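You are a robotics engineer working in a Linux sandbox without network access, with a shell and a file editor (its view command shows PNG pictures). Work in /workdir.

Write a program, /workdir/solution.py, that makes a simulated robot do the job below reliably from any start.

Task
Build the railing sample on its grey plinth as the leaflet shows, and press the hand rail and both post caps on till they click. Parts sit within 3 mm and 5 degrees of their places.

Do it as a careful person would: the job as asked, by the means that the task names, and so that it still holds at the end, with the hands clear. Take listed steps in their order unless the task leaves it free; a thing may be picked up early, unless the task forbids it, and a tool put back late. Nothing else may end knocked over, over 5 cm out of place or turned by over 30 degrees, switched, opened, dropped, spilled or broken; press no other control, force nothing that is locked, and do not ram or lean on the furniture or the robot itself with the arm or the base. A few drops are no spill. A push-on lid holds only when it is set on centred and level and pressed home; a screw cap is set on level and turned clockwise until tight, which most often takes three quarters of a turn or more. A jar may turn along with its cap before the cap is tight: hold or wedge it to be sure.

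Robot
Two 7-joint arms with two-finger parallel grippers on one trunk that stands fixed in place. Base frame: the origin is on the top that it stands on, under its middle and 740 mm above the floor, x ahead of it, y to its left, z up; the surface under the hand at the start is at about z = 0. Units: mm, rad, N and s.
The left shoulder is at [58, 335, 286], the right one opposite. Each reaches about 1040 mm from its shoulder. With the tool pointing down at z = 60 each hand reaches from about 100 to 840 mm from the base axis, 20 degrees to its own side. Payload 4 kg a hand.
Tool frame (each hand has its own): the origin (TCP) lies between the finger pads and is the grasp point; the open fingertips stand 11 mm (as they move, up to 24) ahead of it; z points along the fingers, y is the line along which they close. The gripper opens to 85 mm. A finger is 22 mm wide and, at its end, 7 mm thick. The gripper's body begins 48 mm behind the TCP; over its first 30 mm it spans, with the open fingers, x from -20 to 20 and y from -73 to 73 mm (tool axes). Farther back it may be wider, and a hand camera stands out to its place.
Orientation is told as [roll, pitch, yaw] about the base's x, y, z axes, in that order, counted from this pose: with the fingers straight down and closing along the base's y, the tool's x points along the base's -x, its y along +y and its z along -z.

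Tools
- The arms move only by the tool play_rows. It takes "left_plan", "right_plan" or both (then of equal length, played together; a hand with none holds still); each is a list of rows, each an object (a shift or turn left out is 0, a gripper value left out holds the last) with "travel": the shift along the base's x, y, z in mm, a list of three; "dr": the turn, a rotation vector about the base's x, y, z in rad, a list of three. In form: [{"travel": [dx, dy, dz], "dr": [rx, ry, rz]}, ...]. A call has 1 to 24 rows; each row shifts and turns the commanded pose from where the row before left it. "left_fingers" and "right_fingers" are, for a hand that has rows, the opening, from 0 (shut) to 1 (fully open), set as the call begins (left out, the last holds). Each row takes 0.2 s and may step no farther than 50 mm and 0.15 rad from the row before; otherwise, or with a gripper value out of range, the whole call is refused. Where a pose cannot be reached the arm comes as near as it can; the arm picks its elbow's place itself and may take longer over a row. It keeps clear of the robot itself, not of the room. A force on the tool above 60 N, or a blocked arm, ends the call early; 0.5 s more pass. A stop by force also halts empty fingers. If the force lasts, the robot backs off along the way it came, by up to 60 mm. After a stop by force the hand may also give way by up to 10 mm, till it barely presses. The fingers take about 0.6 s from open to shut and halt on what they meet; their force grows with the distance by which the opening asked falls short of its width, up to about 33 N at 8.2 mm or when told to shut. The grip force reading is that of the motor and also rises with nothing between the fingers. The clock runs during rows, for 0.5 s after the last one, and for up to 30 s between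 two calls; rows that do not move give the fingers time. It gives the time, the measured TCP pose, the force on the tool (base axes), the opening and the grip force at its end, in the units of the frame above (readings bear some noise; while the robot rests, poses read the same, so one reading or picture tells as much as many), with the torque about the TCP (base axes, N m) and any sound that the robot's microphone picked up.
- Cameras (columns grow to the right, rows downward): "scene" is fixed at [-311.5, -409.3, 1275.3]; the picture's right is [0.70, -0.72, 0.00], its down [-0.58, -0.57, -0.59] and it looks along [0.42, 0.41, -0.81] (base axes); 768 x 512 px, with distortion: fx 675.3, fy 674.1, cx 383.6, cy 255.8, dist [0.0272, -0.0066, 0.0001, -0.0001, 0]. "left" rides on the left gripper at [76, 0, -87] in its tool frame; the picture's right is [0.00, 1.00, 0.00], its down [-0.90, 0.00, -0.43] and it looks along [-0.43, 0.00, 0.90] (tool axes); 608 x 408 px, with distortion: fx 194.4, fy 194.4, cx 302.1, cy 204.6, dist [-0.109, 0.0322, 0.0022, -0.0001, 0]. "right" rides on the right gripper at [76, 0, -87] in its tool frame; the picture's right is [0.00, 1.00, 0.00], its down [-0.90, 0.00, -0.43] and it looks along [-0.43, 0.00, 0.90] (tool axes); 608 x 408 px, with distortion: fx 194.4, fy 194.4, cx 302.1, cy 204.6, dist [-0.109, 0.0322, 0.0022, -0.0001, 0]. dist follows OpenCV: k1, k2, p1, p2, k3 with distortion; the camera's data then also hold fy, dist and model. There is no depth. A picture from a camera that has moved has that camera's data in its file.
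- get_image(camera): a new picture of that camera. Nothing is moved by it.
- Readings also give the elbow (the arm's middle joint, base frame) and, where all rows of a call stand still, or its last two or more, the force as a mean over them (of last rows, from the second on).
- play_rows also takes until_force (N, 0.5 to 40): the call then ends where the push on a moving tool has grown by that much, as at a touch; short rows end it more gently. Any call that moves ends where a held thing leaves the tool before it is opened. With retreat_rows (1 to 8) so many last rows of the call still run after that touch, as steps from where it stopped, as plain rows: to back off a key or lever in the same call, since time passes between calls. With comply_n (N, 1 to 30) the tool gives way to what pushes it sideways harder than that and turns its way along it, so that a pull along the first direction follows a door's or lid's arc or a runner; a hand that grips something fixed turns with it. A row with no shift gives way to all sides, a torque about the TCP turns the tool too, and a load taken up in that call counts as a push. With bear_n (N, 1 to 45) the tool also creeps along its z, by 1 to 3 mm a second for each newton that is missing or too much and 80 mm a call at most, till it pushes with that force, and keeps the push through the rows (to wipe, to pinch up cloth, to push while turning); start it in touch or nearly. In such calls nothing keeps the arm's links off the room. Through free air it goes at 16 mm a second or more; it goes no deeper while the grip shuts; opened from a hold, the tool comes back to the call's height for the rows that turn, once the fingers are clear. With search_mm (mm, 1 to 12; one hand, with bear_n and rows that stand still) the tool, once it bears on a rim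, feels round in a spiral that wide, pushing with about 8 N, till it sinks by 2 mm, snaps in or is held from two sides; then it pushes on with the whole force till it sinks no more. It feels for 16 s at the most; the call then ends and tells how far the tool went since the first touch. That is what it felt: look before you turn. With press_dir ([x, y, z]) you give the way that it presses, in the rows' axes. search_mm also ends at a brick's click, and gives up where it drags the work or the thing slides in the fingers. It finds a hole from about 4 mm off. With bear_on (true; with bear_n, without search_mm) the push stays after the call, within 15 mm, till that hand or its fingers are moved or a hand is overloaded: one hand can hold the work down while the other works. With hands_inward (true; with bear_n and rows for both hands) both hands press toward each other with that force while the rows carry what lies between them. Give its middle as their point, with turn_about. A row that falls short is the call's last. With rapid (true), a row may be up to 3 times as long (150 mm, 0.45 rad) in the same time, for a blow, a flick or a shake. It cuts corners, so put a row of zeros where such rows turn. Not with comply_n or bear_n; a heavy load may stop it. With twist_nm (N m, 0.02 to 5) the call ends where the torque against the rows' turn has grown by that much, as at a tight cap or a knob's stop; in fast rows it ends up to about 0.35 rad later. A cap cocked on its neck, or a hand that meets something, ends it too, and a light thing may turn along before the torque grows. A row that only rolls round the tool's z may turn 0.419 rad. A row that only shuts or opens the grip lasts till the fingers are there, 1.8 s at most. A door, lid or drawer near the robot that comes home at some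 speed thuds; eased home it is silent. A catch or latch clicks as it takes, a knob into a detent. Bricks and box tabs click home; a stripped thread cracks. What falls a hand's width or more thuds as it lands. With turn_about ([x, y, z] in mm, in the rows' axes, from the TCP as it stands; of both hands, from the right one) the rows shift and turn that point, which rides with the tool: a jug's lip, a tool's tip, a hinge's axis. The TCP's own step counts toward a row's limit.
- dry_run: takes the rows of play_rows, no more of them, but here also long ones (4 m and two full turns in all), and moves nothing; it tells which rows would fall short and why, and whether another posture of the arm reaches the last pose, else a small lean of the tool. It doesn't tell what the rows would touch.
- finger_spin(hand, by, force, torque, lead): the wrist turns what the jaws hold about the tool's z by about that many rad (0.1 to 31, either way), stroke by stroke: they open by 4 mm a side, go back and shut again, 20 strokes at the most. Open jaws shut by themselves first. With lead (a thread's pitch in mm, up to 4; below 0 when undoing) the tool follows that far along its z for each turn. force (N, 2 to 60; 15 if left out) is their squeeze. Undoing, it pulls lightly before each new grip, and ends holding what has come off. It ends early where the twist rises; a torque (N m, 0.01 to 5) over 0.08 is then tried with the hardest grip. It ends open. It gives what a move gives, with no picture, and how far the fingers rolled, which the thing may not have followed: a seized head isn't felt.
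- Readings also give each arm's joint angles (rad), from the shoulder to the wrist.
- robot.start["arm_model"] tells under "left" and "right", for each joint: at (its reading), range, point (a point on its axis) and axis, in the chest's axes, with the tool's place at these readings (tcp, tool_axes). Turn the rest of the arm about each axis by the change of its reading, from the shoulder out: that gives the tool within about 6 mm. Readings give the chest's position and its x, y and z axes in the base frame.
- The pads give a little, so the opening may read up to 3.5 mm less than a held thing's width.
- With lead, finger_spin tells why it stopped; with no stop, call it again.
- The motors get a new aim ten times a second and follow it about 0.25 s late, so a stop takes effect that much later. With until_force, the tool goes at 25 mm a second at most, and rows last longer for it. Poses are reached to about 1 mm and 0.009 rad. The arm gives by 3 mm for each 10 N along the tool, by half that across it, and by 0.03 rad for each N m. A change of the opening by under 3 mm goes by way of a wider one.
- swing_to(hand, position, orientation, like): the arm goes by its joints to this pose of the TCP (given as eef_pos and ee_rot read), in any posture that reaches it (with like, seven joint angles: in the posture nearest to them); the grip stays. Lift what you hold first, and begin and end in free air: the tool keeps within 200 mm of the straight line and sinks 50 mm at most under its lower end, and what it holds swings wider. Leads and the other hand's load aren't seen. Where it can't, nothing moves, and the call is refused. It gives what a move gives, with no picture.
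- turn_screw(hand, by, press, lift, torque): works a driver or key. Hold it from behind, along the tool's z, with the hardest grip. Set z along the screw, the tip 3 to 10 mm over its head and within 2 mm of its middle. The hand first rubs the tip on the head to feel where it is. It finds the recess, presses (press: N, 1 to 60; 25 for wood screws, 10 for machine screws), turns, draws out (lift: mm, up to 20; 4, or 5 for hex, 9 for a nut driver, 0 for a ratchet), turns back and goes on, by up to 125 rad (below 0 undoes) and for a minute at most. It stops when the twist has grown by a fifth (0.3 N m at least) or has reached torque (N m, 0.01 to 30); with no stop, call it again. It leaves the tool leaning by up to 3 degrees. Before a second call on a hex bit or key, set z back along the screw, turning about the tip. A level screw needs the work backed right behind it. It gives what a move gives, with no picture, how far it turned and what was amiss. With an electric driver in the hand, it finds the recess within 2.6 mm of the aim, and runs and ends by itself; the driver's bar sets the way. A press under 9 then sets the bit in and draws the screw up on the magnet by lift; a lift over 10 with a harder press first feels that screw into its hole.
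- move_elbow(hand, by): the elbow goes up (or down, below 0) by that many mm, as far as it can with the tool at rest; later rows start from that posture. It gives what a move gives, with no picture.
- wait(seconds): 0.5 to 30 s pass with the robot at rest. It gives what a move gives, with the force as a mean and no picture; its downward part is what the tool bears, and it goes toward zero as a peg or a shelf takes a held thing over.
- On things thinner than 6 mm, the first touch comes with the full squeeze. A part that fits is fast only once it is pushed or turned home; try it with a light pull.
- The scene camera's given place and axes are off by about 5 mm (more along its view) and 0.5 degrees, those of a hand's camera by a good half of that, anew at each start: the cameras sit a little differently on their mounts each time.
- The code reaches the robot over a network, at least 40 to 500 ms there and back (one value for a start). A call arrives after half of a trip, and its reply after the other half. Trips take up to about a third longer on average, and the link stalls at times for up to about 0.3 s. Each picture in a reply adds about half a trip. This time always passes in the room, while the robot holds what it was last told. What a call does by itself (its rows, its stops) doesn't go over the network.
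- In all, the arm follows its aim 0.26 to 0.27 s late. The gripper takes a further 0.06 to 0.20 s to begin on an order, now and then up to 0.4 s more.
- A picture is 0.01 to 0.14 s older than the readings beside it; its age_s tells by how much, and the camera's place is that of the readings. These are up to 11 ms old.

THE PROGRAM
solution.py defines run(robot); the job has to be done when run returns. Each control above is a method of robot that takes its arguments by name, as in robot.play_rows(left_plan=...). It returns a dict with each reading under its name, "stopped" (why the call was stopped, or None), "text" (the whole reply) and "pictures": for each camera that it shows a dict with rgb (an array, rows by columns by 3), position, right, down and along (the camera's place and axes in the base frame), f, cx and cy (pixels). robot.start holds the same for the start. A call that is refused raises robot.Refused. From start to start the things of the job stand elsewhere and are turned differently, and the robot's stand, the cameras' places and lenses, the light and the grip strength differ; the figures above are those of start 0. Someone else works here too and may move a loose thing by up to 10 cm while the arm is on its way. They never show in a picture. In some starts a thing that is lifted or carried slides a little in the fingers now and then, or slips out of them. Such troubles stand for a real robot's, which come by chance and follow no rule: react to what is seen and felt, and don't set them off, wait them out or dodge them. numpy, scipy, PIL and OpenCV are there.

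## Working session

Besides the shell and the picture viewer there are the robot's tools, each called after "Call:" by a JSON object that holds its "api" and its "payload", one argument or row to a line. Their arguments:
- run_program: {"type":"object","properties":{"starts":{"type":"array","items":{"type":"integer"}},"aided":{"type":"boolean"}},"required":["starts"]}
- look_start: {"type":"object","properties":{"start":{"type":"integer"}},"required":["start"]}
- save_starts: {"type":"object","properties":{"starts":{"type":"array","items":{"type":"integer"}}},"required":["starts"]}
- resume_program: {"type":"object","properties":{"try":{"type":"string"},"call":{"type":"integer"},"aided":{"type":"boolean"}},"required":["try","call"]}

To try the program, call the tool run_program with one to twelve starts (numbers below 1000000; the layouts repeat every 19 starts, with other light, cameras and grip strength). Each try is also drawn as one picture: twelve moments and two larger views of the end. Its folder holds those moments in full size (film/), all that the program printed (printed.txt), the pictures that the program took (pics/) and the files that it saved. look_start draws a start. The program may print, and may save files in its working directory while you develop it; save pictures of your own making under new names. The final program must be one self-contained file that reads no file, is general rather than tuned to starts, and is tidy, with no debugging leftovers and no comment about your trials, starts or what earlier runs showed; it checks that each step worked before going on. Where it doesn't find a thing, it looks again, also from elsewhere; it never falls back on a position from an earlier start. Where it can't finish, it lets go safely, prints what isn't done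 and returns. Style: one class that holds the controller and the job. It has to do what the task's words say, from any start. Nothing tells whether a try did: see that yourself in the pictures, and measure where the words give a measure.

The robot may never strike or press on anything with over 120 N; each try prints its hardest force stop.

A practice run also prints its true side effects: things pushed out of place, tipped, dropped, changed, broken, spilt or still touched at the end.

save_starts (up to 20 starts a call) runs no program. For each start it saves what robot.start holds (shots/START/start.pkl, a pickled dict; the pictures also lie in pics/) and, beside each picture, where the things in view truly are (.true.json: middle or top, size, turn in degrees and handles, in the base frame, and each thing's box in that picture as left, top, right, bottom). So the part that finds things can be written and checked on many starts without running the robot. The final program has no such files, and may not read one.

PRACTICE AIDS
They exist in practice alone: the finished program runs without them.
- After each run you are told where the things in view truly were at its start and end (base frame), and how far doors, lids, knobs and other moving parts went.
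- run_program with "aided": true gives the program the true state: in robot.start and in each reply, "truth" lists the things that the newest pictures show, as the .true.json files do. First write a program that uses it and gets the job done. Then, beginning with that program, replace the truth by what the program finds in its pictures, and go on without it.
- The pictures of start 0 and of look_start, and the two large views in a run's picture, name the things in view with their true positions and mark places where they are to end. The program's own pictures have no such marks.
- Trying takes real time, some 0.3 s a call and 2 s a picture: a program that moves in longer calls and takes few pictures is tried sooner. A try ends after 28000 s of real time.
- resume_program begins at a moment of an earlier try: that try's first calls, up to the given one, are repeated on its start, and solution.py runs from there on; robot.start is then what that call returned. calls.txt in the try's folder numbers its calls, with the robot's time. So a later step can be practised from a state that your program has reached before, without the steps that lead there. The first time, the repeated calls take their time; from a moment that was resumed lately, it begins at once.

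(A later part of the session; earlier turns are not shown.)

Call:
{"api": "run_program", "payload": {
  "starts": [1,3,4,5,9,12,13,14,15,6,8]
}}

```text
start 1: the program ran to its end; ended at 1646 s after 791 calls; force stops 2, the hardest at 65 N; side effects: none; picture: runs/019_start1/film.png
truly, at the start (base frame, mm): post skirt middle [157.0, 539.0, 9.0], turned -43.0 degrees; post sleeve middle [554.0, -148.0, 95.0], turned 170.0 degrees; foot block middle [574.0, 90.0, 12.0], turned 179.0 degrees; amber post light middle [516.0, -296.0, 21.0], turned 4.0 degrees; post skirt middle [219.0, -380.0, 9.0], turned 44.0 degrees; post sleeve middle [369.0, -356.0, 95.0], turned 115.0 degrees; foot block middle [228.0, -85.0, 12.0], turned 88.0 degrees; amber post light middle [532.0, -20.0, 21.0], turned -51.0 degrees; thick bottom rail middle [384.0, 367.0, 14.0], turned 0.0 degrees; silver top rail middle [403.0, 436.0, 9.0], turned -2.0 degrees; black baluster middle [205.0, -217.0, 71.0], turned -102.0 degrees; black baluster middle [241.0, -224.0, 71.0], turned -102.0 degrees; black baluster middle [276.0, -232.0, 71.0], turned -102.0 degrees; black baluster middle [311.0, -239.0, 71.0], turned -102.0 degrees; black baluster middle [346.0, -247.0, 71.0], turned -102.0 degrees; black baluster middle [381.0, -255.0, 71.0], turned -102.0 degrees
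truly, at the end (base frame, mm): post skirt middle [386.0, 273.0, 37.0], turned -90.0 degrees; post sleeve middle [386.0, 267.0, 127.0], turned -90.0 degrees; amber post light middle [516.0, -296.0, 21.0], turned 4.0 degrees; post skirt middle [386.0, -27.0, 37.0], turned 0.0 degrees; post sleeve middle [385.0, -20.0, 127.0], turned 90.0 degrees; foot block middle [386.0, 68.0, 40.0], turned 90.0 degrees; amber post light middle [532.0, -20.0, 21.0], turned -51.0 degrees; thick bottom rail middle [383.0, 124.0, 68.0], turned -90.0 degrees; silver top rail middle [276.0, 40.0, 9.0], turned -91.0 degrees; black baluster middle [369.0, 217.0, 121.0], turned 149.0 degrees; black baluster middle [368.0, 186.0, 121.0], turned -152.0 degrees; black baluster middle [368.0, 123.0, 121.0], turned -134.0 degrees; black baluster middle [368.0, 156.0, 121.0], turned -63.0 degrees; black baluster middle [368.0, 32.0, 121.0], turned -39.0 degrees; black baluster middle [368.0, 61.0, 121.0], turned -47.0 degrees; black baluster middle [368.0, 96.0, 121.0], turned -65.0 degrees
Trying again: the top rail does not sit right.
Trying again: the plinth is not where it was.
Trying again: the plinth is not where it was.
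Trying again: the plinth is not where it was.
Trying again: the top rail had to be drawn into the open.
Trying again: the top rail had to be drawn into the open.
Trying again: the top rail had to be drawn into the open.
Trying again: the top rail had to be drawn into the open.
Trying again: the right arm met something on its way.
Giving up: the right arm met something on its way.
Not set on: 1 x top rail, 1 x hand rail, 2 x light, 2 x cap.
built 14 cpu 593

start 3: the program ran to its end; ended at 1912 s after 832 calls; force stops 0; side effects: none; picture: runs/019_start3/film.png
truly, at the start (base frame, mm): post skirt middle [204.0, 81.0, 9.0], turned 168.0 degrees; post sleeve middle [522.0, -61.0, 95.0], turned -23.0 degrees; foot block middle [127.0, 107.0, 12.0], turned 95.0 degrees; amber post light middle [254.0, -171.0, 21.0], turned -118.0 degrees; post skirt middle [144.0, -85.0, 9.0], turned -163.0 degrees; post sleeve middle [616.0, -198.0, 95.0], turned -4.0 degrees; foot block middle [221.0, 246.0, 12.0], turned 97.0 degrees; amber post light middle [253.0, -2.0, 21.0], turned 163.0 degrees; thick bottom rail middle [403.0, 360.0, 14.0], turned 5.0 degrees; silver top rail middle [406.0, 419.0, 9.0], turned 1.0 degrees; black baluster middle [255.0, -275.0, 71.0], turned -100.0 degrees; black baluster middle [290.0, -282.0, 71.0], turned -100.0 degrees; black baluster middle [326.0, -288.0, 71.0], turned -100.0 degrees; black baluster middle [361.0, -294.0, 71.0], turned -100.0 degrees; black baluster middle [396.0, -301.0, 71.0], turned -100.0 degrees; black baluster middle [432.0, -307.0, 71.0], turned -100.0 degrees
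truly, at the end (base frame, mm): post skirt middle [387.0, 270.0, 37.0], turned -180.0 degrees; post sleeve middle [387.0, 264.0, 127.0], turned -90.0 degrees; foot block middle [387.0, 66.0, 40.0], turned 90.0 degrees; amber post light middle [254.0, -171.0, 21.0], turned -118.0 degrees; post skirt middle [387.0, -29.0, 37.0], turned -90.0 degrees; post sleeve middle [387.0, -23.0, 127.0], turned 90.0 degrees; foot block middle [387.0, 176.0, 40.0], turned 90.0 degrees; amber post light middle [253.0, -2.0, 21.0], turned 163.0 degrees; thick bottom rail middle [387.0, 120.0, 65.0], turned -90.0 degrees; silver top rail middle [406.0, 419.0, 9.0], turned 1.0 degrees; black baluster middle [56.0, 281.0, 7.0], turned 21.0 degrees; black baluster middle [387.0, 181.0, 120.0], turned 26.0 degrees; black baluster middle [387.0, 151.0, 120.0], turned 3.0 degrees; black baluster middle [387.0, 26.0, 120.0], turned -37.0 degrees; black baluster middle [387.0, 120.0, 120.0], turned -20.0 degrees; black baluster middle [387.0, 58.0, 120.0], turned -24.0 degrees
Trying again: the baluster does not sit right.
Trying again: the baluster does not sit right.
Trying again: the plinth is not where it was.
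Trying again: the plinth is not where it was.
Trying again: the baluster had to be drawn into the open.
Trying again: the fingers did not get round the baluster.
Trying again: the left arm was held up on its way.
Trying again: the left arm was held up on its way.
Trying again: the left arm was held up on its way.
Trying again: the left arm was held up on its way.
Trying again: the left arm was held up on its way.
Trying again: the left arm was held up on its way.
Trying again: the right arm was held up on its way.
Trying again: the right arm was held up on its way.
Trying again: the left arm was held up on its way.
Giving up: the left arm was held up on its way.
Not set on: 1 x baluster, 1 x top rail, 1 x hand rail, 2 x light, 2 x cap.
built 13 cpu 349

start 4: the program ran to its end; ended at 1269 s after 766 calls; force stops 1, the hardest at 65 N; side effects: none; picture: runs/019_start4/film.png
truly, at the start (base frame, mm): post skirt middle [259.0, 147.0, 9.0], turned -142.0 degrees; post sleeve middle [512.0, 134.0, 95.0], turned 123.0 degrees; foot block middle [151.0, 313.0, 12.0], turned -94.0 degrees; amber post light middle [138.0, -13.0, 21.0], turned 34.0 degrees; post skirt middle [134.0, -124.0, 9.0], turned -151.0 degrees; post sleeve middle [479.0, -109.0, 95.0], turned -66.0 degrees; foot block middle [506.0, 297.0, 12.0], turned 153.0 degrees; amber post light middle [263.0, -51.0, 21.0], turned 46.0 degrees; thick bottom rail middle [388.0, 442.0, 14.0], turned -1.0 degrees; silver top rail middle [407.0, 488.0, 9.0], turned 0.0 degrees; black baluster middle [282.0, -203.0, 71.0], turned -91.0 degrees; black baluster middle [318.0, -203.0, 71.0], turned -91.0 degrees; black baluster middle [354.0, -204.0, 71.0], turned -91.0 degrees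; black baluster middle [390.0, -205.0, 71.0], turned -91.0 degrees; black baluster middle [426.0, -206.0, 71.0], turned -91.0 degrees; black baluster middle [462.0, -206.0, 71.0], turned -91.0 degrees
truly, at the end (base frame, mm): post skirt middle [379.0, 77.0, 37.0], turned 179.0 degrees; post sleeve middle [380.0, 84.0, 127.0], turned 89.0 degrees; foot block middle [380.0, 172.0, 40.0], turned 0.0 degrees; amber post light middle [138.0, -13.0, 21.0], turned 34.0 degrees; post skirt middle [382.0, 377.0, 37.0], turned -1.0 degrees; post sleeve middle [382.0, 371.0, 127.0], turned -91.0 degrees; foot block middle [381.0, 282.0, 40.0], turned 178.0 degrees; amber post light middle [263.0, -51.0, 21.0], turned 46.0 degrees; thick bottom rail middle [381.0, 227.0, 66.0], turned -90.0 degrees; silver top rail middle [407.0, 489.0, 9.0], turned 0.0 degrees; black baluster middle [278.0, 414.0, 7.0], turned -152.0 degrees; black baluster middle [502.0, 251.0, 7.0], turned -118.0 degrees; black baluster middle [461.0, 134.0, 25.0], turned -151.0 degrees; black baluster middle [503.0, 162.0, 7.0], turned 75.0 degrees; black baluster middle [508.0, 177.0, 7.0], turned 75.0 degrees; black baluster middle [500.0, 275.0, 7.0], turned -125.0 degrees
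Trying again: the skirt does not sit right.
Trying again: the skirt has slid in the fingers.
Trying again: the baluster does not sit right.
Trying again: the baluster does not sit right.
Trying again: the plinth is not where it was.
Trying again: the plinth is not where it was.
Trying again: the plinth is not where it was.
Trying again: the plinth is not where it was.
Trying again: the baluster did not stay where it was set.
Trying again: the left arm was held up on its way.
Trying again: the baluster did not stay where it was set.
Trying again: the left arm met something on its way.
Trying again: no bottom rail is to be found.
Trying again: no bottom rail is to be found.
Trying again: no bottom rail is to be found.
Trying again: no bottom rail is to be found.
Trying again: no bottom rail is to be found.
Trying again: no bottom rail is to be found.
Trying again: no bottom rail is to be found.
Trying again: no bottom rail is to be found.
Trying again: no bottom rail is to be found.
Giving up: no bottom rail is to be found.
Not set on: 2 x baluster, 1 x top rail, 1 x hand rail, 2 x light, 2 x cap.
built 12 cpu 210

start 5: the program ran to its end; ended at 2142 s after 820 calls; force stops 0; side effects: none; picture: runs/019_start5/film.png
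truly, at the start (base frame, mm): post skirt middle [265.0, -5.0, 9.0], turned 130.0 degrees; post sleeve middle [650.0, 52.0, 95.0], turned -4.0 degrees; foot block middle [159.0, 117.0, 12.0], turned -28.0 degrees; amber post light middle [577.0, -49.0, 21.0], turned 170.0 degrees; post skirt middle [115.0, -218.0, 9.0], turned -172.0 degrees; post sleeve middle [482.0, -178.0, 95.0], turned 11.0 degrees; foot block middle [496.0, 167.0, 12.0], turned -139.0 degrees; amber post light middle [247.0, 80.0, 21.0], turned -10.0 degrees; thick bottom rail middle [376.0, 309.0, 14.0], turned -2.0 degrees; silver top rail middle [382.0, 362.0, 9.0], turned -1.0 degrees; black baluster middle [235.0, -338.0, 71.0], turned -103.0 degrees; black baluster middle [271.0, -346.0, 71.0], turned -103.0 degrees; black baluster middle [306.0, -353.0, 71.0], turned -103.0 degrees; black baluster middle [341.0, -361.0, 71.0], turned -103.0 degrees; black baluster middle [376.0, -369.0, 71.0], turned -103.0 degrees; black baluster middle [411.0, -377.0, 71.0], turned -103.0 degrees
truly, at the end (base frame, mm): post skirt middle [386.0, 220.0, 37.0], turned -180.0 degrees; post sleeve middle [387.0, 213.0, 127.0], turned -90.0 degrees; foot block middle [387.0, 15.0, 40.0], turned -90.0 degrees; post skirt middle [387.0, -80.0, 37.0], turned -180.0 degrees; post sleeve middle [387.0, -73.0, 127.0], turned 90.0 degrees; foot block middle [387.0, 126.0, 40.0], turned -90.0 degrees; amber post light middle [247.0, 80.0, 21.0], turned -10.0 degrees; thick bottom rail middle [387.0, 69.0, 65.0], turned -90.0 degrees; silver top rail middle [382.0, 362.0, 9.0], turned -1.0 degrees; black baluster middle [387.0, 162.0, 120.0], turned -176.0 degrees; black baluster middle [387.0, 131.0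, 120.0], turned 27.0 degrees; black baluster middle [387.0, 100.0, 120.0], turned 4.0 degrees; black baluster middle [387.0, 69.0, 120.0], turned -11.0 degrees; black baluster middle [387.0, 7.0, 120.0], turned -28.0 degrees; black baluster middle [387.0, 38.0, 120.0], turned -29.0 degrees; black baluster middle [387.0, -24.0, 120.0], turned -1.0 degrees
Trying again: the skirt is not where it was.
Trying again: the baluster does not sit right.
Trying again: the baluster does not sit right.
Trying again: no grasp suits the baluster.
Trying again: no grasp suits the baluster.
Trying again: not to be found: baluster.
Trying again: not to be found: baluster.
Trying again: no grasp suits the baluster.
Trying again: not to be found: baluster.
Trying again: no grasp suits the baluster.
Trying again: no grasp suits the baluster.
Trying again: no grasp suits the baluster.
Trying again: no grasp suits the baluster.
Trying again: no grasp suits the baluster.
Trying again: no grasp suits the baluster.
Trying again: no grasp suits the baluster.
Giving up: no grasp suits the baluster.
Not set on: 1 x baluster, 1 x top rail, 1 x hand rail, 2 x light, 2 x cap.
built 13 cpu 1137

start 9: the program ran to its end; ended at 2012 s after 912 calls; force stops 4, the hardest at 65 N; side effects: none; picture: runs/019_start9/film.png
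truly, at the start (base frame, mm): post skirt middle [134.0, 232.0, 9.0], turned 4.0 degrees; post sleeve middle [493.0, 37.0, 95.0], turned 165.0 degrees; foot block middle [222.0, 298.0, 12.0], turned -98.0 degrees; amber post light middle [160.0, -125.0, 21.0], turned -14.0 degrees; post skirt middle [194.0, 104.0, 9.0], turned 172.0 degrees; post sleeve middle [163.0, -298.0, 95.0], turned -65.0 degrees; foot block middle [302.0, 67.0, 12.0], turned -142.0 degrees; amber post light middle [230.0, -124.0, 21.0], turned 3.0 degrees; thick bottom rail middle [395.0, 423.0, 14.0], turned -4.0 degrees; silver top rail middle [358.0, 491.0, 9.0], turned -2.0 degrees; black baluster middle [353.0, -129.0, 71.0], turned -89.0 degrees; black baluster middle [389.0, -129.0, 71.0], turned -89.0 degrees; black baluster middle [425.0, -129.0, 71.0], turned -89.0 degrees; black baluster middle [461.0, -128.0, 71.0], turned -89.0 degrees; black baluster middle [497.0, -128.0, 71.0], turned -89.0 degrees; black baluster middle [533.0, -127.0, 71.0], turned -89.0 degrees
truly, at the end (base frame, mm): post skirt middle [410.0, 157.0, 37.0], turned 15.0 degrees; post sleeve middle [484.0, -125.0, 127.0], turned 105.0 degrees; foot block middle [462.0, -41.0, 40.0], turned -74.0 degrees; amber post light middle [160.0, -125.0, 21.0], turned -14.0 degrees; post skirt middle [486.0, -133.0, 37.0], turned 105.0 degrees; post sleeve middle [412.0, 151.0, 127.0], turned -75.0 degrees; foot block middle [465.0, 89.0, 39.0], turned -46.0 degrees; amber post light middle [230.0, -124.0, 21.0], turned 3.0 degrees; thick bottom rail middle [480.0, 172.0, 14.0], turned -78.0 degrees; silver top rail middle [358.0, 491.0, 9.0], turned -2.0 degrees; black baluster middle [251.0, -38.0, 7.0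], turned 68.0 degrees; black baluster middle [277.0, 73.0, 7.0], turned 73.0 degrees; black baluster middle [270.0, 44.0, 7.0], turned -106.0 degrees; black baluster middle [307.0, 151.0, 7.0], turned -120.0 degrees; black baluster middle [286.0, 186.0, 7.0], turned 62.0 degrees; black baluster middle [259.0, 227.0, 7.0], turned -118.0 degrees
Trying again: the skirt does not sit right.
Trying again: the skirt is not where it was.
Trying again: the sleeve has slid in the fingers.
Trying again: the sleeve has slid in the fingers.
Trying again: the baluster does not sit right.
Trying again: the fingers did not get round the baluster.
Trying again: not to be found: baluster.
Trying again: the left arm met something on its way.
Trying again: the left arm met something on its way.
Trying again: the left arm was held up on its way.
Trying again: the left arm met something on its way.
Trying again: the left arm was held up on its way.
Trying again: the left arm was held up on its way.
Trying again: the baluster had to be drawn into the open.
Trying again: the baluster had to be drawn into the open.
Trying again: the right arm was held up on its way.
Trying again: the baluster had to be drawn into the open.
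Trying again: the baluster had to be drawn into the open.
Trying again: the right arm was held up on its way.
Giving up: the right arm was held up on its way.
Not set on: 1 x baluster, 1 x top rail, 1 x hand rail, 2 x light, 2 x cap.
built 13 cpu 480

start 12: the program ran to its end; ended at 1444 s after 869 calls; force stops 0; side effects: none; picture: runs/019_start12/film.png
truly, at the start (base frame, mm): post skirt middle [207.0, 492.0, 9.0], turned 178.0 degrees; post sleeve middle [138.0, -160.0, 95.0], turned -71.0 degrees; foot block middle [447.0, 399.0, 12.0], turned -17.0 degrees; amber post light middle [80.0, 144.0, 21.0], turned -141.0 degrees; post skirt middle [404.0, 53.0, 9.0], turned 81.0 degrees; post sleeve middle [605.0, 149.0, 95.0], turned 82.0 degrees; foot block middle [457.0, 334.0, 12.0], turned 80.0 degrees; amber post light middle [171.0, 314.0, 21.0], turned 83.0 degrees; thick bottom rail middle [353.0, 573.0, 14.0], turned 1.0 degrees; silver top rail middle [314.0, 646.0, 9.0], turned 2.0 degrees; black baluster middle [300.0, -105.0, 71.0], turned -78.0 degrees; black baluster middle [335.0, -98.0, 71.0], turned -78.0 degrees; black baluster middle [370.0, -90.0, 71.0], turned -78.0 degrees; black baluster middle [405.0, -83.0, 71.0], turned -78.0 degrees; black baluster middle [441.0, -75.0, 71.0], turned -78.0 degrees; black baluster middle [476.0, -68.0, 71.0], turned -78.0 degrees
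truly, at the end (base frame, mm): post skirt middle [337.0, 470.0, 37.0], turned -180.0 degrees; post sleeve middle [337.0, 463.0, 127.0], turned -90.0 degrees; foot block middle [338.0, 375.0, 40.0], turned 1.0 degrees; amber post light middle [80.0, 144.0, 21.0], turned -141.0 degrees; post skirt middle [337.0, 170.0, 37.0], turned 90.0 degrees; post sleeve middle [337.0, 177.0, 127.0], turned 90.0 degrees; foot block middle [337.0, 265.0, 40.0], turned 90.0 degrees; amber post light middle [171.0, 314.0, 21.0], turned 83.0 degrees; thick bottom rail middle [337.0, 319.0, 65.0], turned -90.0 degrees; silver top rail middle [314.0, 646.0, 9.0], turned 2.0 degrees; black baluster middle [300.0, -105.0, 71.0], turned -78.0 degrees; black baluster middle [336.0, 257.0, 120.0], turned -19.0 degrees; black baluster middle [336.0, 226.0, 120.0], turned -21.0 degrees; black baluster middle [336.0, 288.0, 120.0], turned -5.0 degrees; black baluster middle [337.0, 350.0, 120.0], turned 9.0 degrees; black baluster middle [337.0, 381.0, 120.0], turned 9.0 degrees
Trying again: the left arm was held up on its way.
Trying again: the sleeve has slid in the fingers.
Trying again: the sleeve has slid in the fingers.
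Trying again: the baluster slipped out of the fingers.
Trying again: the baluster does not sit right.
Trying again: the plinth is not where it was.
Trying again: the plinth is not where it was.
Trying again: the plinth is not where it was.
Trying again: the plinth is not where it was.
Trying again: the left arm was held up on its way.
Trying again: the right arm was held up on its way.
Trying again: no bottom rail is to be found.
Trying again: no bottom rail is to be found.
Trying again: no bottom rail is to be found.
Trying again: no bottom rail is to be found.
Trying again: no bottom rail is to be found.
Trying again: no bottom rail is to be found.
Trying again: no bottom rail is to be found.
Trying again: no bottom rail is to be found.
Trying again: no bottom rail is to be found.
Giving up: no bottom rail is to be found.
Not set on: 2 x baluster, 1 x top rail, 1 x hand rail, 2 x light, 2 x cap.
built 12 cpu 266

start 13: the program ran to its end; ended at 1566 s after 792 calls; force stops 0; side effects: none; picture: runs/019_start13/film.png
truly, at the start (base frame, mm): post skirt middle [47.0, 715.0, 9.0], turned 20.0 degrees; post sleeve middle [231.0, 181.0, 95.0], turned -180.0 degrees; foot block middle [87.0, 516.0, 12.0], turned 45.0 degrees; amber post light middle [-9.0, 433.0, 21.0], turned 179.0 degrees; post skirt middle [180.0, 319.0, 9.0], turned -119.0 degrees; post sleeve middle [492.0, 527.0, 95.0], turned 3.0 degrees; foot block middle [144.0, 549.0, 12.0], turned -46.0 degrees; amber post light middle [183.0, 88.0, 21.0], turned -51.0 degrees; thick bottom rail middle [340.0, 791.0, 14.0], turned -1.0 degrees; silver top rail middle [352.0, 857.0, 9.0], turned -1.0 degrees; black baluster middle [343.0, 152.0, 71.0], turned -112.0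 degrees; black baluster middle [376.0, 139.0, 71.0], turned -112.0 degrees; black baluster middle [410.0, 126.0, 71.0], turned -112.0 degrees; black baluster middle [443.0, 112.0, 71.0], turned -112.0 degrees; black baluster middle [476.0, 99.0, 71.0], turned -112.0 degrees; black baluster middle [510.0, 86.0, 71.0], turned -112.0 degrees
truly, at the end (base frame, mm): post skirt middle [337.0, 671.0, 37.0], turned -1.0 degrees; post sleeve middle [337.0, 377.0, 127.0], turned 90.0 degrees; foot block middle [336.0, 466.0, 40.0], turned 89.0 degrees; amber post light middle [-9.0, 433.0, 21.0], turned 179.0 degrees; post skirt middle [337.0, 370.0, 37.0], turned -90.0 degrees; post sleeve middle [337.0, 664.0, 127.0], turned -90.0 degrees; foot block middle [336.0, 575.0, 40.0], turned -90.0 degrees; thick bottom rail middle [412.0, 531.0, 35.0], turned -109.0 degrees; silver top rail middle [352.0, 857.0, 9.0], turned -1.0 degrees; black baluster middle [242.0, 584.0, 23.0], turned 90.0 degrees; black baluster middle [484.0, 566.0, 16.0], turned -126.0 degrees; black baluster middle [474.0, 537.0, 19.0], turned -129.0 degrees; black baluster middle [469.0, 487.0, 21.0], turned -112.0 degrees; black baluster middle [464.0, 478.0, 7.0], turned -106.0 degrees; black baluster middle [604.0, 479.0, 7.0], turned 70.0 degrees; black baluster middle [454.0, 508.0, 7.0], turned -102.0 degrees
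Trying again: the block slipped out of the fingers.
Trying again: the left arm finds no free way.
Trying again: the baluster does not sit right.
Trying again: the baluster does not sit right.
Trying again: the left arm was held up on its way.
Trying again: the left arm was held up on its way.
Trying again: the baluster has slid in the fingers.
Trying again: the left arm was held up on its way.
Trying again: the baluster has slid in the fingers.
Trying again: the baluster did not stay where it was set.
Trying again: the baluster had to be drawn into the open.
Trying again: the baluster had to be drawn into the open.
Trying again: the baluster had to be drawn into the open.
Trying again: the baluster had to be drawn into the open.
Trying again: the baluster had to be drawn into the open.
Trying again: the baluster had to be drawn into the open.
Trying again: the baluster had to be drawn into the open.
Giving up: the baluster had to be drawn into the open.
Not set on: 1 x baluster, 1 x top rail, 1 x hand rail, 2 x light, 2 x cap.
built 13 cpu 771

start 14: the program ran to its end; ended at 1726 s after 783 calls; force stops 0; side effects: none; picture: runs/019_start14/film.png
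truly, at the start (base frame, mm): post skirt middle [204.0, 254.0, 9.0], turned 94.0 degrees; post sleeve middle [154.0, -181.0, 95.0], turned 56.0 degrees; foot block middle [230.0, 64.0, 12.0], turned -107.0 degrees; amber post light middle [209.0, -64.0, 21.0], turned 148.0 degrees; post skirt middle [211.0, 141.0, 9.0], turned 49.0 degrees; post sleeve middle [442.0, -31.0, 95.0], turned 19.0 degrees; foot block middle [133.0, -19.0, 12.0], turned 118.0 degrees; amber post light middle [73.0, -73.0, 21.0], turned 160.0 degrees; thick bottom rail middle [263.0, 360.0, 14.0], turned -179.0 degrees; silver top rail middle [330.0, 424.0, 9.0], turned -7.0 degrees; black baluster middle [363.0, -316.0, 71.0], turned -71.0 degrees; black baluster middle [397.0, -304.0, 71.0], turned -71.0 degrees; black baluster middle [431.0, -293.0, 71.0], turned -71.0 degrees; black baluster middle [465.0, -281.0, 71.0], turned -71.0 degrees; black baluster middle [499.0, -269.0, 71.0], turned -71.0 degrees; black baluster middle [533.0, -258.0, 71.0], turned -71.0 degrees
truly, at the end (base frame, mm): post skirt middle [338.0, -30.0, 37.0], turned -1.0 degrees; post sleeve middle [337.0, 263.0, 127.0], turned -90.0 degrees; foot block middle [337.0, 65.0, 40.0], turned -68.0 degrees; amber post light middle [209.0, -64.0, 21.0], turned 148.0 degrees; post skirt middle [337.0, 270.0, 37.0], turned 0.0 degrees; post sleeve middle [338.0, -24.0, 127.0], turned 90.0 degrees; foot block middle [337.0, 175.0, 40.0], turned -180.0 degrees; amber post light middle [73.0, -73.0, 21.0], turned 160.0 degrees; thick bottom rail middle [450.0, -13.0, 14.0], turned 90.0 degrees; silver top rail middle [330.0, 423.0, 9.0], turned -6.0 degrees; black baluster middle [363.0, -316.0, 71.0], turned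 -71.0 degrees; black baluster middle [397.0, -304.0, 71.0], turned -71.0 degrees; black baluster middle [431.0, -293.0, 71.0], turned -71.0 degrees; black baluster middle [465.0, -281.0, 71.0], turned -71.0 degrees; black baluster middle [499.0, -269.0, 71.0], turned -71.0 degrees; black baluster middle [533.0, -258.0, 71.0], turned -71.0 degrees
Trying again: the skirt does not sit right.
Trying again: the fingers did not get round the block.
Trying again: the bottom rail has slid in the fingers.
Trying again: the bottom rail does not go on.
Trying again: the bottom rail has slid in the fingers.
Trying again: the bottom rail does not go on.
Trying again: the bottom rail does not go on.
Trying again: the bottom rail does not go on.
Trying again: the bottom rail does not go on.
Trying again: the bottom rail does not go on.
Trying again: the plinth is not where it was.
Giving up: the bottom rail had to be drawn into the open.
Not set on: 1 x bottom rail, 7 x baluster, 1 x top rail, 1 x hand rail, 2 x light, 2 x cap.
built 6 cpu 421

start 15: the program ran to its end; ended at 1810 s after 850 calls; force stops 0; side effects: none; picture: runs/019_start15/film.png
truly, at the start (base frame, mm): post skirt middle [89.0, 235.0, 9.0], turned -167.0 degrees; post sleeve middle [227.0, 183.0, 95.0], turned 55.0 degrees; foot block middle [217.0, 287.0, 12.0], turned -124.0 degrees; amber post light middle [272.0, 8.0, 21.0], turned -35.0 degrees; post skirt middle [132.0, -46.0, 9.0], turned -109.0 degrees; post sleeve middle [259.0, 103.0, 95.0], turned -11.0 degrees; foot block middle [498.0, 48.0, 12.0], turned 16.0 degrees; amber post light middle [299.0, -214.0, 21.0], turned 13.0 degrees; thick bottom rail middle [387.0, 409.0, 14.0], turned -1.0 degrees; silver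 top rail middle [373.0, 491.0, 9.0], turned 4.0 degrees; black baluster middle [434.0, -267.0, 71.0], turned -60.0 degrees; black baluster middle [465.0, -249.0, 71.0], turned -60.0 degrees; black baluster middle [496.0, -231.0, 71.0], turned -60.0 degrees; black baluster middle [527.0, -212.0, 71.0], turned -60.0 degrees; black baluster middle [558.0, -194.0, 71.0], turned -60.0 degrees; black baluster middle [589.0, -176.0, 71.0], turned -60.0 degrees
truly, at the end (base frame, mm): post skirt middle [386.0, 320.0, 37.0], turned -180.0 degrees; post sleeve middle [387.0, 27.0, 127.0], turned 90.0 degrees; foot block middle [386.0, 226.0, 40.0], turned -180.0 degrees; amber post light middle [272.0, 8.0, 21.0], turned -35.0 degrees; post skirt middle [387.0, 20.0, 37.0], turned -90.0 degrees; post sleeve middle [386.0, 314.0, 127.0], turned -90.0 degrees; foot block middle [386.0, 115.0, 40.0], turned 0.0 degrees; amber post light middle [299.0, -214.0, 21.0], turned 13.0 degrees; thick bottom rail middle [387.0, 169.0, 65.0], turned -90.0 degrees; silver top rail middle [373.0, 491.0, 9.0], turned 4.0 degrees; black baluster middle [387.0, 76.0, 120.0], turned -14.0 degrees; black baluster middle [270.0, 219.0, 63.0], turned -68.0 degrees; black baluster middle [386.0, 231.0, 120.0], turned 9.0 degrees; black baluster middle [387.0, 200.0, 120.0], turned 7.0 degrees; black baluster middle [387.0, 169.0, 120.0], turned -2.0 degrees; black baluster middle [387.0, 138.0, 120.0], turned 5.0 degrees
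Trying again: the skirt does not sit right.
Trying again: the baluster does not sit right.
Trying again: the plinth is not where it was.
Trying again: no grasp suits the baluster.
Trying again: no grasp suits the baluster.
Trying again: no grasp suits the baluster.
Trying again: no grasp suits the baluster.
Trying again: no grasp suits the baluster.
Trying again: no grasp suits the baluster.
Trying again: no grasp suits the baluster.
Trying again: no grasp suits the baluster.
Trying again: not to be found: baluster.
Trying again: not to be found: baluster.
Trying again: no grasp suits the baluster.
Trying again: no grasp suits the baluster.
Trying again: no grasp suits the baluster.
Giving up: the left arm was held up on its way.
Not set on: 2 x baluster, 1 x top rail, 1 x hand rail, 2 x light, 2 x cap.
built 12 cpu 771

start 6: the program ran to its end; ended at 1437 s after 742 calls; force stops 0; side effects: none; picture: runs/019_start6/film.png
truly, at the start (base frame, mm): post skirt middle [161.0, 331.0, 9.0], turned -115.0 degrees; post sleeve middle [541.0, 185.0, 95.0], turned 163.0 degrees; foot block middle [92.0, 476.0, 12.0], turned 57.0 degrees; amber post light middle [210.0, 225.0, 21.0], turned 56.0 degrees; post skirt middle [147.0, 107.0, 9.0], turned -137.0 degrees; post sleeve middle [522.0, 421.0, 95.0], turned -160.0 degrees; foot block middle [228.0, 136.0, 12.0], turned -92.0 degrees; amber post light middle [268.0, 397.0, 21.0], turned -155.0 degrees; thick bottom rail middle [335.0, 717.0, 14.0], turned 6.0 degrees; silver top rail middle [397.0, 792.0, 9.0], turned -1.0 degrees; black baluster middle [406.0, 99.0, 71.0], turned -100.0 degrees; black baluster middle [441.0, 93.0, 71.0], turned -100.0 degrees; black baluster middle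 [477.0, 87.0, 71.0], turned -100.0 degrees; black baluster middle [512.0, 80.0, 71.0], turned -100.0 degrees; black baluster middle [548.0, 74.0, 71.0], turned -100.0 degrees; black baluster middle [583.0, 67.0, 71.0], turned -100.0 degrees
truly, at the end (base frame, mm): post skirt middle [387.0, 620.0, 37.0], turned -90.0 degrees; post sleeve middle [386.0, 326.0, 127.0], turned 90.0 degrees; foot block middle [388.0, 524.0, 40.0], turned 0.0 degrees; amber post light middle [210.0, 225.0, 21.0], turned 56.0 degrees; post skirt middle [387.0, 320.0, 37.0], turned 180.0 degrees; post sleeve middle [387.0, 613.0, 127.0], turned -90.0 degrees; foot block middle [388.0, 415.0, 40.0], turned 0.0 degrees; amber post light middle [268.0, 397.0, 21.0], turned -155.0 degrees; thick bottom rail middle [386.0, 470.0, 65.0], turned -90.0 degrees; silver top rail middle [680.0, 359.0, 9.0], turned -96.0 degrees; black baluster middle [386.0, 563.0, 120.0], turned 88.0 degrees; black baluster middle [386.0, 470.0, 120.0], turned -35.0 degrees; black baluster middle [386.0, 408.0, 120.0], turned -43.0 degrees; black baluster middle [386.0, 439.0, 120.0], turned -34.0 degrees; black baluster middle [386.0, 377.0, 120.0], turned -32.0 degrees; black baluster middle [386.0, 501.0, 120.0], turned -28.0 degrees
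Trying again: the plinth is not where it was.
Trying again: the sleeve has slid in the fingers.
Trying again: the baluster slipped out of the fingers.
Trying again: the top rail slipped out of the fingers.
Trying again: the plinth is not where it was.
Trying again: the top rail had to be drawn into the open.
Trying again: the top rail had to be drawn into the open.
Trying again: the top rail had to be drawn into the open.
Trying again: the top rail had to be drawn into the open.
Trying again: the top rail had to be drawn into the open.
Trying again: the top rail had to be drawn into the open.
Trying again: the top rail had to be drawn into the open.
Giving up: the top rail had to be drawn into the open.
Not set on: 1 x top rail, 1 x hand rail, 2 x light, 2 x cap.
built 14 cpu 367

start 8: the program ran to its end; ended at 226 s after 106 calls; force stops 0; side effects: none; picture: runs/019_start8/film.png
truly, at the start (base frame, mm): post skirt middle [267.0, 254.0, 9.0], turned 80.0 degrees; post sleeve middle [74.0, -88.0, 95.0], turned 10.0 degrees; foot block middle [627.0, 148.0, 12.0], turned 160.0 degrees; amber post light middle [181.0, -64.0, 21.0], turned 147.0 degrees; post skirt middle [170.0, 45.0, 9.0], turned 56.0 degrees; post sleeve middle [479.0, -74.0, 95.0], turned -91.0 degrees; foot block middle [485.0, -4.0, 12.0], turned 123.0 degrees; amber post light middle [515.0, -311.0, 21.0], turned -165.0 degrees; thick bottom rail middle [332.0, 410.0, 14.0], turned -1.0 degrees; silver top rail middle [393.0, 518.0, 9.0], turned 1.0 degrees; black baluster middle [278.0, -183.0, 71.0], turned -89.0 degrees; black baluster middle [314.0, -182.0, 71.0], turned -89.0 degrees; black baluster middle [350.0, -181.0, 71.0], turned -89.0 degrees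; black baluster middle [386.0, -180.0, 71.0], turned -89.0 degrees; black baluster middle [422.0, -179.0, 71.0], turned -89.0 degrees; black baluster middle [458.0, -178.0, 71.0], turned -89.0 degrees
truly, at the end (base frame, mm): post skirt middle [267.0, 254.0, 9.0], turned 80.0 degrees; post sleeve middle [74.0, -88.0, 95.0], turned 10.0 degrees; foot block middle [627.0, 148.0, 12.0], turned 160.0 degrees; amber post light middle [181.0, -64.0, 21.0], turned 147.0 degrees; post skirt middle [388.0, 321.0, 37.0], turned 0.0 degrees; post sleeve middle [479.0, -74.0, 95.0], turned -91.0 degrees; foot block middle [485.0, -4.0, 12.0], turned 123.0 degrees; amber post light middle [515.0, -311.0, 21.0], turned -165.0 degrees; thick bottom rail middle [332.0, 410.0, 14.0], turned -1.0 degrees; silver top rail middle [393.0, 518.0, 9.0], turned 1.0 degrees; black baluster middle [278.0, -183.0, 71.0], turned -89.0 degrees; black baluster middle [314.0, -182.0, 71.0], turned -89.0 degrees; black baluster middle [350.0, -181.0, 71.0], turned -89.0 degrees; black baluster middle [386.0, -180.0, 71.0], turned -89.0 degrees; black baluster middle [422.0, -179.0, 71.0], turned -89.0 degrees; black baluster middle [458.0, -178.0, 71.0], turned -89.0 degrees
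Trying again: the right arm finds no free way.
Trying again: the right arm finds no free way.
Trying again: the right arm finds no free way.
Trying again: the right arm finds no free way.
Trying again: the right arm finds no free way.
Trying again: the right arm finds no free way.
Trying again: the right arm finds no free way.
Trying again: the right arm finds no free way.
Trying again: the right arm finds no free way.
Trying again: the right arm finds no free way.
Giving up: the right arm finds no free way.
Not set on: 1 x skirt, 2 x block, 2 x sleeve, 1 x bottom rail, 7 x baluster, 1 x top rail, 1 x hand rail, 2 x light, 2 x cap.
built 1 cpu 81
```

```bash
cd /workdir; for s in 1 3 4 5 9 12 13 14 15 6 8; do echo "== $s"; grep -E 'SITS' runs/019_start$s/log.txt | awk '{print}' | grep -E 'False' | head -5; done; echo; grep -hE 'SITS.*baluster' runs/019_start*/log.txt | sed 's/SITS//' | head -70
```

```text
== 1
SITS #455 top rail (-0.2 -0.2 0.1)(0.0 -1.9 -0.3) False
== 3
SITS #435 baluster (-0.3 -0.1 -0.5)(-0.3 -0.1 0.0) False
SITS #462 baluster (-0.7 0.5 0.2)(0.2 -0.2 -0.0) False
== 4
SITS #77 skirt (0.7 0.5 2.6)(-0.1 0.0 0.0) False
SITS #379 baluster (-0.1 0.4 -0.8)(0.1 0.0 -0.1) False
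SITS #402 baluster (-2.9 3.0 1.1)(0.0 -0.0 -0.1) False
== 5
SITS #387 baluster (1.6 0.0 -0.9)(-0.0 0.1 0.1) False
SITS #455 baluster (11.5 -0.1 1.3)(-0.2 -0.3 0.1) False
== 9
SITS #55 skirt (-0.3 0.9 2.1)(0.1 -0.4 0.4) False
SITS #494 baluster (-10.8 0.2 -7.7)(0.2 0.1 0.2) False
== 12
SITS #511 baluster (-0.7 -0.1 -1.2)(-0.1 -0.0 -0.1) False
SITS #535 baluster (1.0 -0.1 -1.3)(-0.4 0.2 0.1) False
== 13
SITS #437 baluster (-0.3 0.9 1.1)(0.4 0.2 -0.1) False
SITS #474 baluster (-3.0 0.3 2.9)(0.3 0.6 -0.3) False
== 14
SITS #99 skirt (1.6 -0.7 1.1)(-0.5 -2.2 -0.6) False
== 15
SITS #76 skirt (0.5 0.1 1.3)(-0.6 -2.5 -0.4) False
SITS #396 baluster (-1.0 0.4 -1.2)(0.0 0.1 -0.1) False
SITS #437 baluster (0.1 0.1 -0.0)(-0.1 -0.0 -0.0) False
== 6
== 8

 #288 baluster (0.4 -0.2 -1.1)(-0.2 0.1 0.0) True
 #313 baluster (0.5 -0.4 -1.5)(-0.1 -0.1 0.0) True
 #335 baluster (0.4 -0.2 -0.9)(-0.1 0.2 0.0) True
 #358 baluster (0.3 0.6 -1.0)(0.1 -0.1 0.1) True
 #379 baluster (0.9 -0.2 -1.1)(-0.1 0.2 -0.0) True
 #404 baluster (0.7 -0.2 -0.6)(0.1 0.3 0.2) True
 #427 baluster (1.6 0.5 -0.9)(-0.0 0.4 -0.0) True
 #372 baluster (-1.3 -0.1 -1.2)(0.0 0.2 -0.1) True
 #394 baluster (-1.2 0.4 -1.6)(0.0 0.2 -0.0) True
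 #419 baluster (-1.3 -0.3 -1.7)(-0.1 0.2 -0.0) True
 #464 baluster (-1.1 0.1 -1.9)(-0.0 0.4 -0.2) True
 #488 baluster (-1.1 0.5 -1.9)(-0.1 0.2 -0.2) True
 #511 baluster (-0.7 -0.1 -1.2)(-0.1 -0.0 -0.1) False
 #535 baluster (1.0 -0.1 -1.3)(-0.4 0.2 0.1) False
 #297 baluster (-0.2 0.1 0.1)(-0.1 0.0 -0.0) True
 #319 baluster (0.1 0.1 -0.1)(-0.0 0.1 -0.0) True
 #341 baluster (0.2 0.5 0.2)(0.0 0.3 0.0) True
 #363 baluster (0.4 0.5 -0.0)(0.2 0.2 -0.2) True
 #387 baluster (0.1 0.6 0.3)(0.2 0.1 -0.0) True
 #413 baluster (0.2 1.0 0.3)(0.3 0.3 0.1) True
 #437 baluster (-0.3 0.9 1.1)(0.4 0.2 -0.1) False
 #474 baluster (-3.0 0.3 2.9)(0.3 0.6 -0.3) False
 #283 baluster (-1.5 0.5 -1.3)(0.2 0.2 -0.1) True
 #303 baluster (-0.8 0.1 -1.2)(0.0 -0.2 -0.0) True
 #326 baluster (-0.8 0.0 -1.8)(-0.1 -0.2 -0.1) True
 #351 baluster (-0.8 0.1 -1.3)(0.0 -0.2 -0.1) True
 #373 baluster (-1.2 -0.5 -1.7)(0.1 0.2 -0.2) True
 #396 baluster (-1.0 0.4 -1.2)(0.0 0.1 -0.1) False
 #437 baluster (0.1 0.1 -0.0)(-0.1 -0.0 -0.0) False
 #304 baluster (-0.2 -0.6 -0.1)(-0.0 -0.2 -0.0) True
 #326 baluster (-0.7 0.4 0.0)(0.1 0.1 0.1) True
 #347 baluster (0.2 0.4 -0.6)(0.1 -0.3 -0.0) True
 #370 baluster (0.1 0.3 -1.0)(0.2 -0.3 0.0) True
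 #390 baluster (-0.2 0.5 -0.5)(0.2 -0.2 -0.0) True
 #411 baluster (-0.2 0.2 -0.5)(0.1 -0.1 -0.1) True
 #435 baluster (-0.3 -0.1 -0.5)(-0.3 -0.1 0.0) False
 #462 baluster (-0.7 0.5 0.2)(0.2 -0.2 -0.0) False
 #268 baluster (0.4 -0.2 -0.4)(-0.2 0.0 0.0) True
 #289 baluster (0.1 0.3 -0.8)(-0.1 0.1 -0.0) True
 #313 baluster (0.2 0.7 -0.6)(0.0 -0.1 0.0) True
 #333 baluster (0.7 0.4 -0.2)(0.0 0.2 -0.0) True
 #358 baluster (0.9 -0.2 -0.7)(0.0 0.1 0.2) True
 #379 baluster (-0.1 0.4 -0.8)(0.1 0.0 -0.1) False
 #402 baluster (-2.9 3.0 1.1)(0.0 -0.0 -0.1) False
 #251 baluster (-1.0 -0.1 -1.0)(0.1 0.2 -0.0) True
 #275 baluster (-0.6 -0.2 -1.1)(0.1 0.0 -0.0) True
 #300 baluster (-0.6 -0.0 -1.4)(0.0 -0.2 -0.0) True
 #323 baluster (-0.6 0.7 -1.4)(0.0 -0.2 0.0) True
 #343 baluster (-0.8 0.4 -1.1)(-0.0 -0.0 -0.1) True
 #365 baluster (-1.0 -0.4 -1.1)(-0.1 -0.1 -0.0) True
 #387 baluster (1.6 0.0 -0.9)(-0.0 0.1 0.1) False
 #455 baluster (11.5 -0.1 1.3)(-0.2 -0.3 0.1) False
 #320 baluster (0.0 0.7 -1.6)(0.1 -0.2 0.2) True
 #345 baluster (0.5 0.2 -1.9)(-0.0 -0.0 0.1) True
 #364 baluster (0.7 -0.2 -1.6)(-0.0 0.2 0.2) True
 #390 baluster (1.5 -0.1 -1.4)(0.1 0.5 0.3) True
 #411 baluster (1.1 -0.3 -1.3)(-0.1 0.3 0.1) True
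 #430 baluster (0.7 0.2 -1.4)(0.4 0.2 0.2) True
 #477 baluster (-1.2 -1.3 -2.3)(0.1 0.0 -0.1) True
 #364 baluster (0.9 0.8 -0.6)(0.2 0.3 -0.0) True
 #385 baluster (0.7 0.3 -0.4)(0.0 0.3 0.0) True
 #410 baluster (0.9 -0.5 -0.6)(0.1 0.3 0.0) True
 #432 baluster (0.6 0.0 -0.6)(0.0 0.4 -0.1) True
 #451 baluster (0.7 0.8 -0.8)(0.3 0.2 -0.0) True
 #473 baluster (-0.8 0.5 -1.3)(0.1 -0.1 0.0) True
 #494 baluster (-10.8 0.2 -7.7)(0.2 0.1 0.2) False
```

```bash
cd /workdir && grep -n -A75 'PICK #41[0-9]' runs/019_start3/log.txt | cut -c1-220 | head -130
```

```text
453:PICK #411 baluster right (255.8 -271.4 8.0) pitch 0.0 open 30 30 to (387.1 214.1 57.2) cost 1.8 cpu 120
454-  #412 1070s  r fingers=30 > (386.5 184.1 233.0) F(0.1 0.1 -0.3) w 30.5 
455-  #413 1075s sw r  > (381.8 -92.5 280.2) F(0.9 -0.7 -0.2) w 30.5 
456-  #414 1078s sw r  > (255.8 -271.3 191.9) F(-0.5 0.3 -0.2) w 30.5 
457-  #415 1080s  r uf=6 d=(0.0 0.0 -20.0) > (255.7 -270.4 171.7) F(1.1 -0.2 0.3) w 30.5 
458-  #416 1081s  r uf=6 d=(0.1 -1.0 0.0) > (255.6 -272.1 172.2) F(-0.2 0.1 0.1) w 30.5 
459-  #417 1082s  r uf=6 d=(0.2 0.7 -0.5) > (256.2 -271.5 171.6) F(-0.8 -0.1 1.6) w 30.5 
460-  #418 fit baluster (-1.1 -3.8 -0.0)(0.0 -0.0 -0.0) sup 0.83 gaps 0.00 seen 31
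461-  #419 1084s  r uf=6 d=(-2.3 -3.3 -6.0) > (254.0 -275.0 165.2) F(0.0 0.8 0.1) w 30.5 
462-  #420 1088s  r uf=5 d=(0.0 0.0 -40.2) > (254.0 -275.2 125.1) F(-0.1 0.8 0.0) w 30.5 
463-  #421 1089s  r fingers=0 > (254.3 -275.1 125.3) F(-0.1 0.5 0.8) w 13.7 
464-  #422 fit baluster (-0.2 0.2 -0.2)(0.1 -0.2 0.0) sup 0.75 gaps 0.00 seen 44
465-  #423 1092s  r uf=15 d=(0.0 0.0 14.0) > (254.1 -274.9 139.3) F(0.5 0.1 -0.7) w 13.7 
466-  #424 1100s  r d=(-101.0 198.8 13.8) > (153.3 -75.6 152.4) F(1.0 -1.0 -0.7) w 13.7 
467-  #425 1106s  r d=(135.6 212.7 0.0) > (288.5 137.5 151.6) F(-0.5 -0.4 0.8) w 13.7 
468-  #426 1111s  r d=(99.0 78.2 79.1) > (388.4 214.2 232.1) F(0.0 0.6 0.0) w 13.7 
469-HOLD #427 baluster still 0.82 0.0 (0.0 0.0 0.0)(0.0 0.0 0.0)
470-  #427 fit plinth (-0.2 0.4 0.1)(0.0 -0.0 -0.0) sup 0.87 gaps 0.01 seen 202
471-  #427 fit bottom rail (-0.0 0.1 0.0)(-0.0 -0.0 0.0) sup 0.83 gaps 0.00 seen 18
472-  #428 1115s  r uf=6 d=(-0.5 -0.2 -30.0) > (386.9 214.8 200.7) F(-0.5 0.2 -0.1) w 13.7 
473-  #429 1117s  r uf=6 d=(-0.3 0.0 1.7) > (387.0 215.2 203.7) F(-0.4 0.6 -0.3) w 13.7 
474-  #430 1118s  r uf=6 d=(-0.4 -0.4 -1.3) > (386.8 215.1 202.2) F(-0.2 0.5 -0.9) w 13.7 
475-  #431 1123s  r uf=5 d=(-0.2 -0.3 -33.8) > (386.7 214.9 173.7) F(0.1 -0.2 0.7) w 13.7 TOUCH
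476-  #432 1125s  r uf=10 d=(-0.1 -0.1 -10.3) > (386.0 215.5 173.8) F(0.5 -0.2 1.0) w 13.7 TOUCH
477-INSERT #432 baluster True (0.1 0.4 -0.7)(-0.1 0.3 0.3) clicked False
478-  #433 1127s  r fingers=30 > (387.0 214.8 173.8) F(0.5 -0.1 -0.2) w 30.7 
479-  #434 1129s  r d=(1.0 -0.7 60.0) > (387.6 214.5 234.4) F(-0.6 -0.5 0.4) w 30.7 
480-  #435 fit baluster (-0.4 -0.2 -0.4)(-0.3 -0.2 0.1) sup 0.79 gaps 0.00 seen 18
481-  #435 fit plinth (-0.3 -0.0 0.1)(0.0 -0.0 0.0) sup 0.85 gaps 0.00 seen 282
482-SITS #435 baluster (-0.3 -0.1 -0.5)(-0.3 -0.1 0.0) False
483-TROUBLE #435 the baluster does not sit right at (387.6 214.5 234.4)
484-  #436 1133s  r d=(0.6 -0.3 45.6) > (388.9 212.9 279.4) F(-0.7 -0.3 1.1) w 30.7 
485-PICK #436 baluster left (386.8 213.5 56.8) pitch 0.0 open 30 30 to (386.6 213.8 57.2) cost 0.9 cpu 126
486-  #437 1137s sw r  > (594.8 -252.1 400.3) F(0.9 0.0 -0.2) w 30.7 
487-  #438 1142s sw r  > (145.5 -638.1 399.4) F(0.3 0.0 0.2) w 30.7 
488-  #439 1144s  l fingers=30 > (168.2 498.5 450.0) F(0.4 -0.4 0.8) w 30.6 
489-  #440 1149s sw l  > (386.1 213.0 300.6) F(0.2 -0.4 0.1) w 30.6 
490-  #441 1151s sw l  > (386.3 213.1 240.2) F(0.6 0.5 -0.3) w 30.6 
491-  #442 1153s  l uf=6 d=(0.1 -0.0 -19.8) > (386.5 213.1 220.5) F(0.0 0.6 -0.3) w 30.6 
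492-  #443 1154s  l uf=6 d=(-0.4 0.1 0.1) > (386.5 213.1 220.9) F(0.2 0.0 0.3) w 30.6 
493-  #444 1155s  l uf=6 d=(-0.4 0.1 -0.3) > (385.7 213.9 221.0) F(0.5 0.1 -0.3) w 30.6 
494-  #445 fit baluster (1.3 -0.2 -0.0)(0.0 -0.0 -0.0) sup 0.79 gaps 0.00 seen 26
495-  #446 1158s  l uf=6 d=(0.7 0.6 -6.4) > (386.7 214.3 214.6) F(-0.8 -1.0 0.0) w 30.6 
496-  #447 1159s  l uf=6 d=(-0.3 0.2 -0.0) > (386.5 214.4 214.5) F(-0.4 -0.5 0.3) w 30.6 
497-  #448 1160s  l uf=6 d=(-0.1 0.1 0.1) > (386.6 214.4 214.6) F(-0.3 0.3 0.0) w 30.6 
498-  #449 1163s  l uf=5 d=(-0.2 0.1 -40.4) > (386.2 214.6 173.0) F(0.0 -0.7 -0.6) w 30.6 
499-  #450 1165s  l fingers=0 > (386.2 214.6 173.2) F(0.7 0.2 -0.3) w 13.4 
500-  #451 fit baluster (0.2 0.1 0.1)(-0.1 0.3 -0.0) sup 0.68 gaps 0.00 seen 23
501-  #452 1168s  l uf=15 d=(0.0 0.0 14.0) > (386.0 214.5 187.1) F(-0.9 0.6 -0.2) w 13.4 
502-  #453 1170s  l uf=8 d=(0.2 -0.6 43.2) > (385.8 213.9 231.6) F(0.1 0.4 -0.7) w 13.4 
503-HOLD #454 baluster still 0.81 0.0 (0.0 0.0 0.0)(0.0 0.0 0.0)
504-  #454 fit plinth (0.6 -0.2 -0.2)(-0.1 0.0 0.1) sup 0.78 gaps 0.00 seen 290
505-  #454 fit bottom rail (-0.4 -0.3 -0.0)(0.0 -0.0 0.0) sup 0.93 gaps 0.00 seen 81
506-  #455 1175s  l uf=6 d=(0.0 0.7 -31.0) > (384.6 214.7 200.8) F(-0.1 0.7 0.2) w 13.4 
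507-  #456 1176s  l uf=6 d=(2.0 -0.1 -0.4) > (387.9 214.9 200.8) F(-0.1 0.6 -0.4) w 13.4 
508-  #457 1178s  l uf=6 d=(-1.3 -0.3 -0.4) > (386.7 213.6 200.7) F(0.2 0.1 0.1) w 13.4 
509-  #458 1183s  l uf=5 d=(-0.1 1.0 -34.3) > (385.9 213.8 173.1) F(0.6 -0.5 0.5) w 13.4 TOUCH
510-  #459 1184s  l uf=10 d=(0.7 0.8 -11.7) > (386.6 213.7 173.1) F(0.3 0.4 1.2) w 13.4 TOUCH
511-INSERT #459 baluster True (-1.2 -0.0 -0.0)(-0.1 0.1 0.1) clicked False
512-  #460 1186s  l fingers=30 > (386.6 213.7 173.1) F(-0.6 -0.2 -0.1) w 30.3 
513-  #461 1188s  l d=(0.0 0.0 60.0) > (386.4 213.2 233.7) F(-0.4 1.6 -0.1) w 30.3 
514-  #462 fit baluster (0.3 0.1 -0.7)(0.2 -0.2 -0.1) sup 0.81 gaps 0.00 seen 23
515-  #462 fit plinth (-0.5 -0.4 -0.1)(0.0 -0.0 -0.0) sup 0.69 gaps 0.00 seen 291
516-SITS #462 baluster (-0.7 0.5 0.2)(0.2 -0.2 -0.0) False
517-TROUBLE #462 the baluster does not sit right at (386.4 213.2 233.7)
518-  #463 1192s  l d=(-0.2 -0.5 45.6) > (385.8 213.9 279.6) F(0.2 -0.6 -0.2) w 30.3 
519-PICK #463 baluster left (386.8 214.8 56.0) pitch -0.2 open 30 30 to (387.3 215.5 55.8) cost 1.5 cpu 131
520-  #464 1194s  l fingers=30 > (385.8 213.9 279.4) F(-0.3 0.3 0.9) w 30.3 
521-  #465 1196s sw l  > (386.0 211.7 238.8) F(-1.4 0.5 0.0) w 30.3 
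522-  #466 1198s  l uf=6 d=(0.6 -0.7 -18.5) > (386.4 211.6 221.5) F(0.1 0.5 0.0) w 30.3 
523-  #467 1199s  l uf=6 d=(0.5 -0.9 -0.8) > (387.8 210.3 220.5) F(0.2 0.1 1.1) w 30.3 
524-  #468 1200s  l uf=6 d=(-0.9 0.4 0.2) > (386.9 209.6 220.5) F(-0.1 -0.3 0.4) w 30.3 
525-  #469 fit baluster (0.5 0.0 -0.0)(0.0 0.0 -0.0) sup 0.84 gaps 0.00 seen 21
526-  #470 1202s  l uf=6 d=(-0.1 1.6 -5.8) > (386.2 211.9 215.4) F(0.4 0.7 -0.8) w 30.3 
527-  #471 1204s  l uf=6 d=(0.6 -0.7 -0.7) > (387.2 211.5 214.6) F(-0.1 -0.5 1.4) w 30.3 
528-  #472 1207s  l uf=5 d=(0.0 0.0 -40.2) > (387.0 211.3 173.4) F(0.7 -0.3 -0.8) w 30.3 
```

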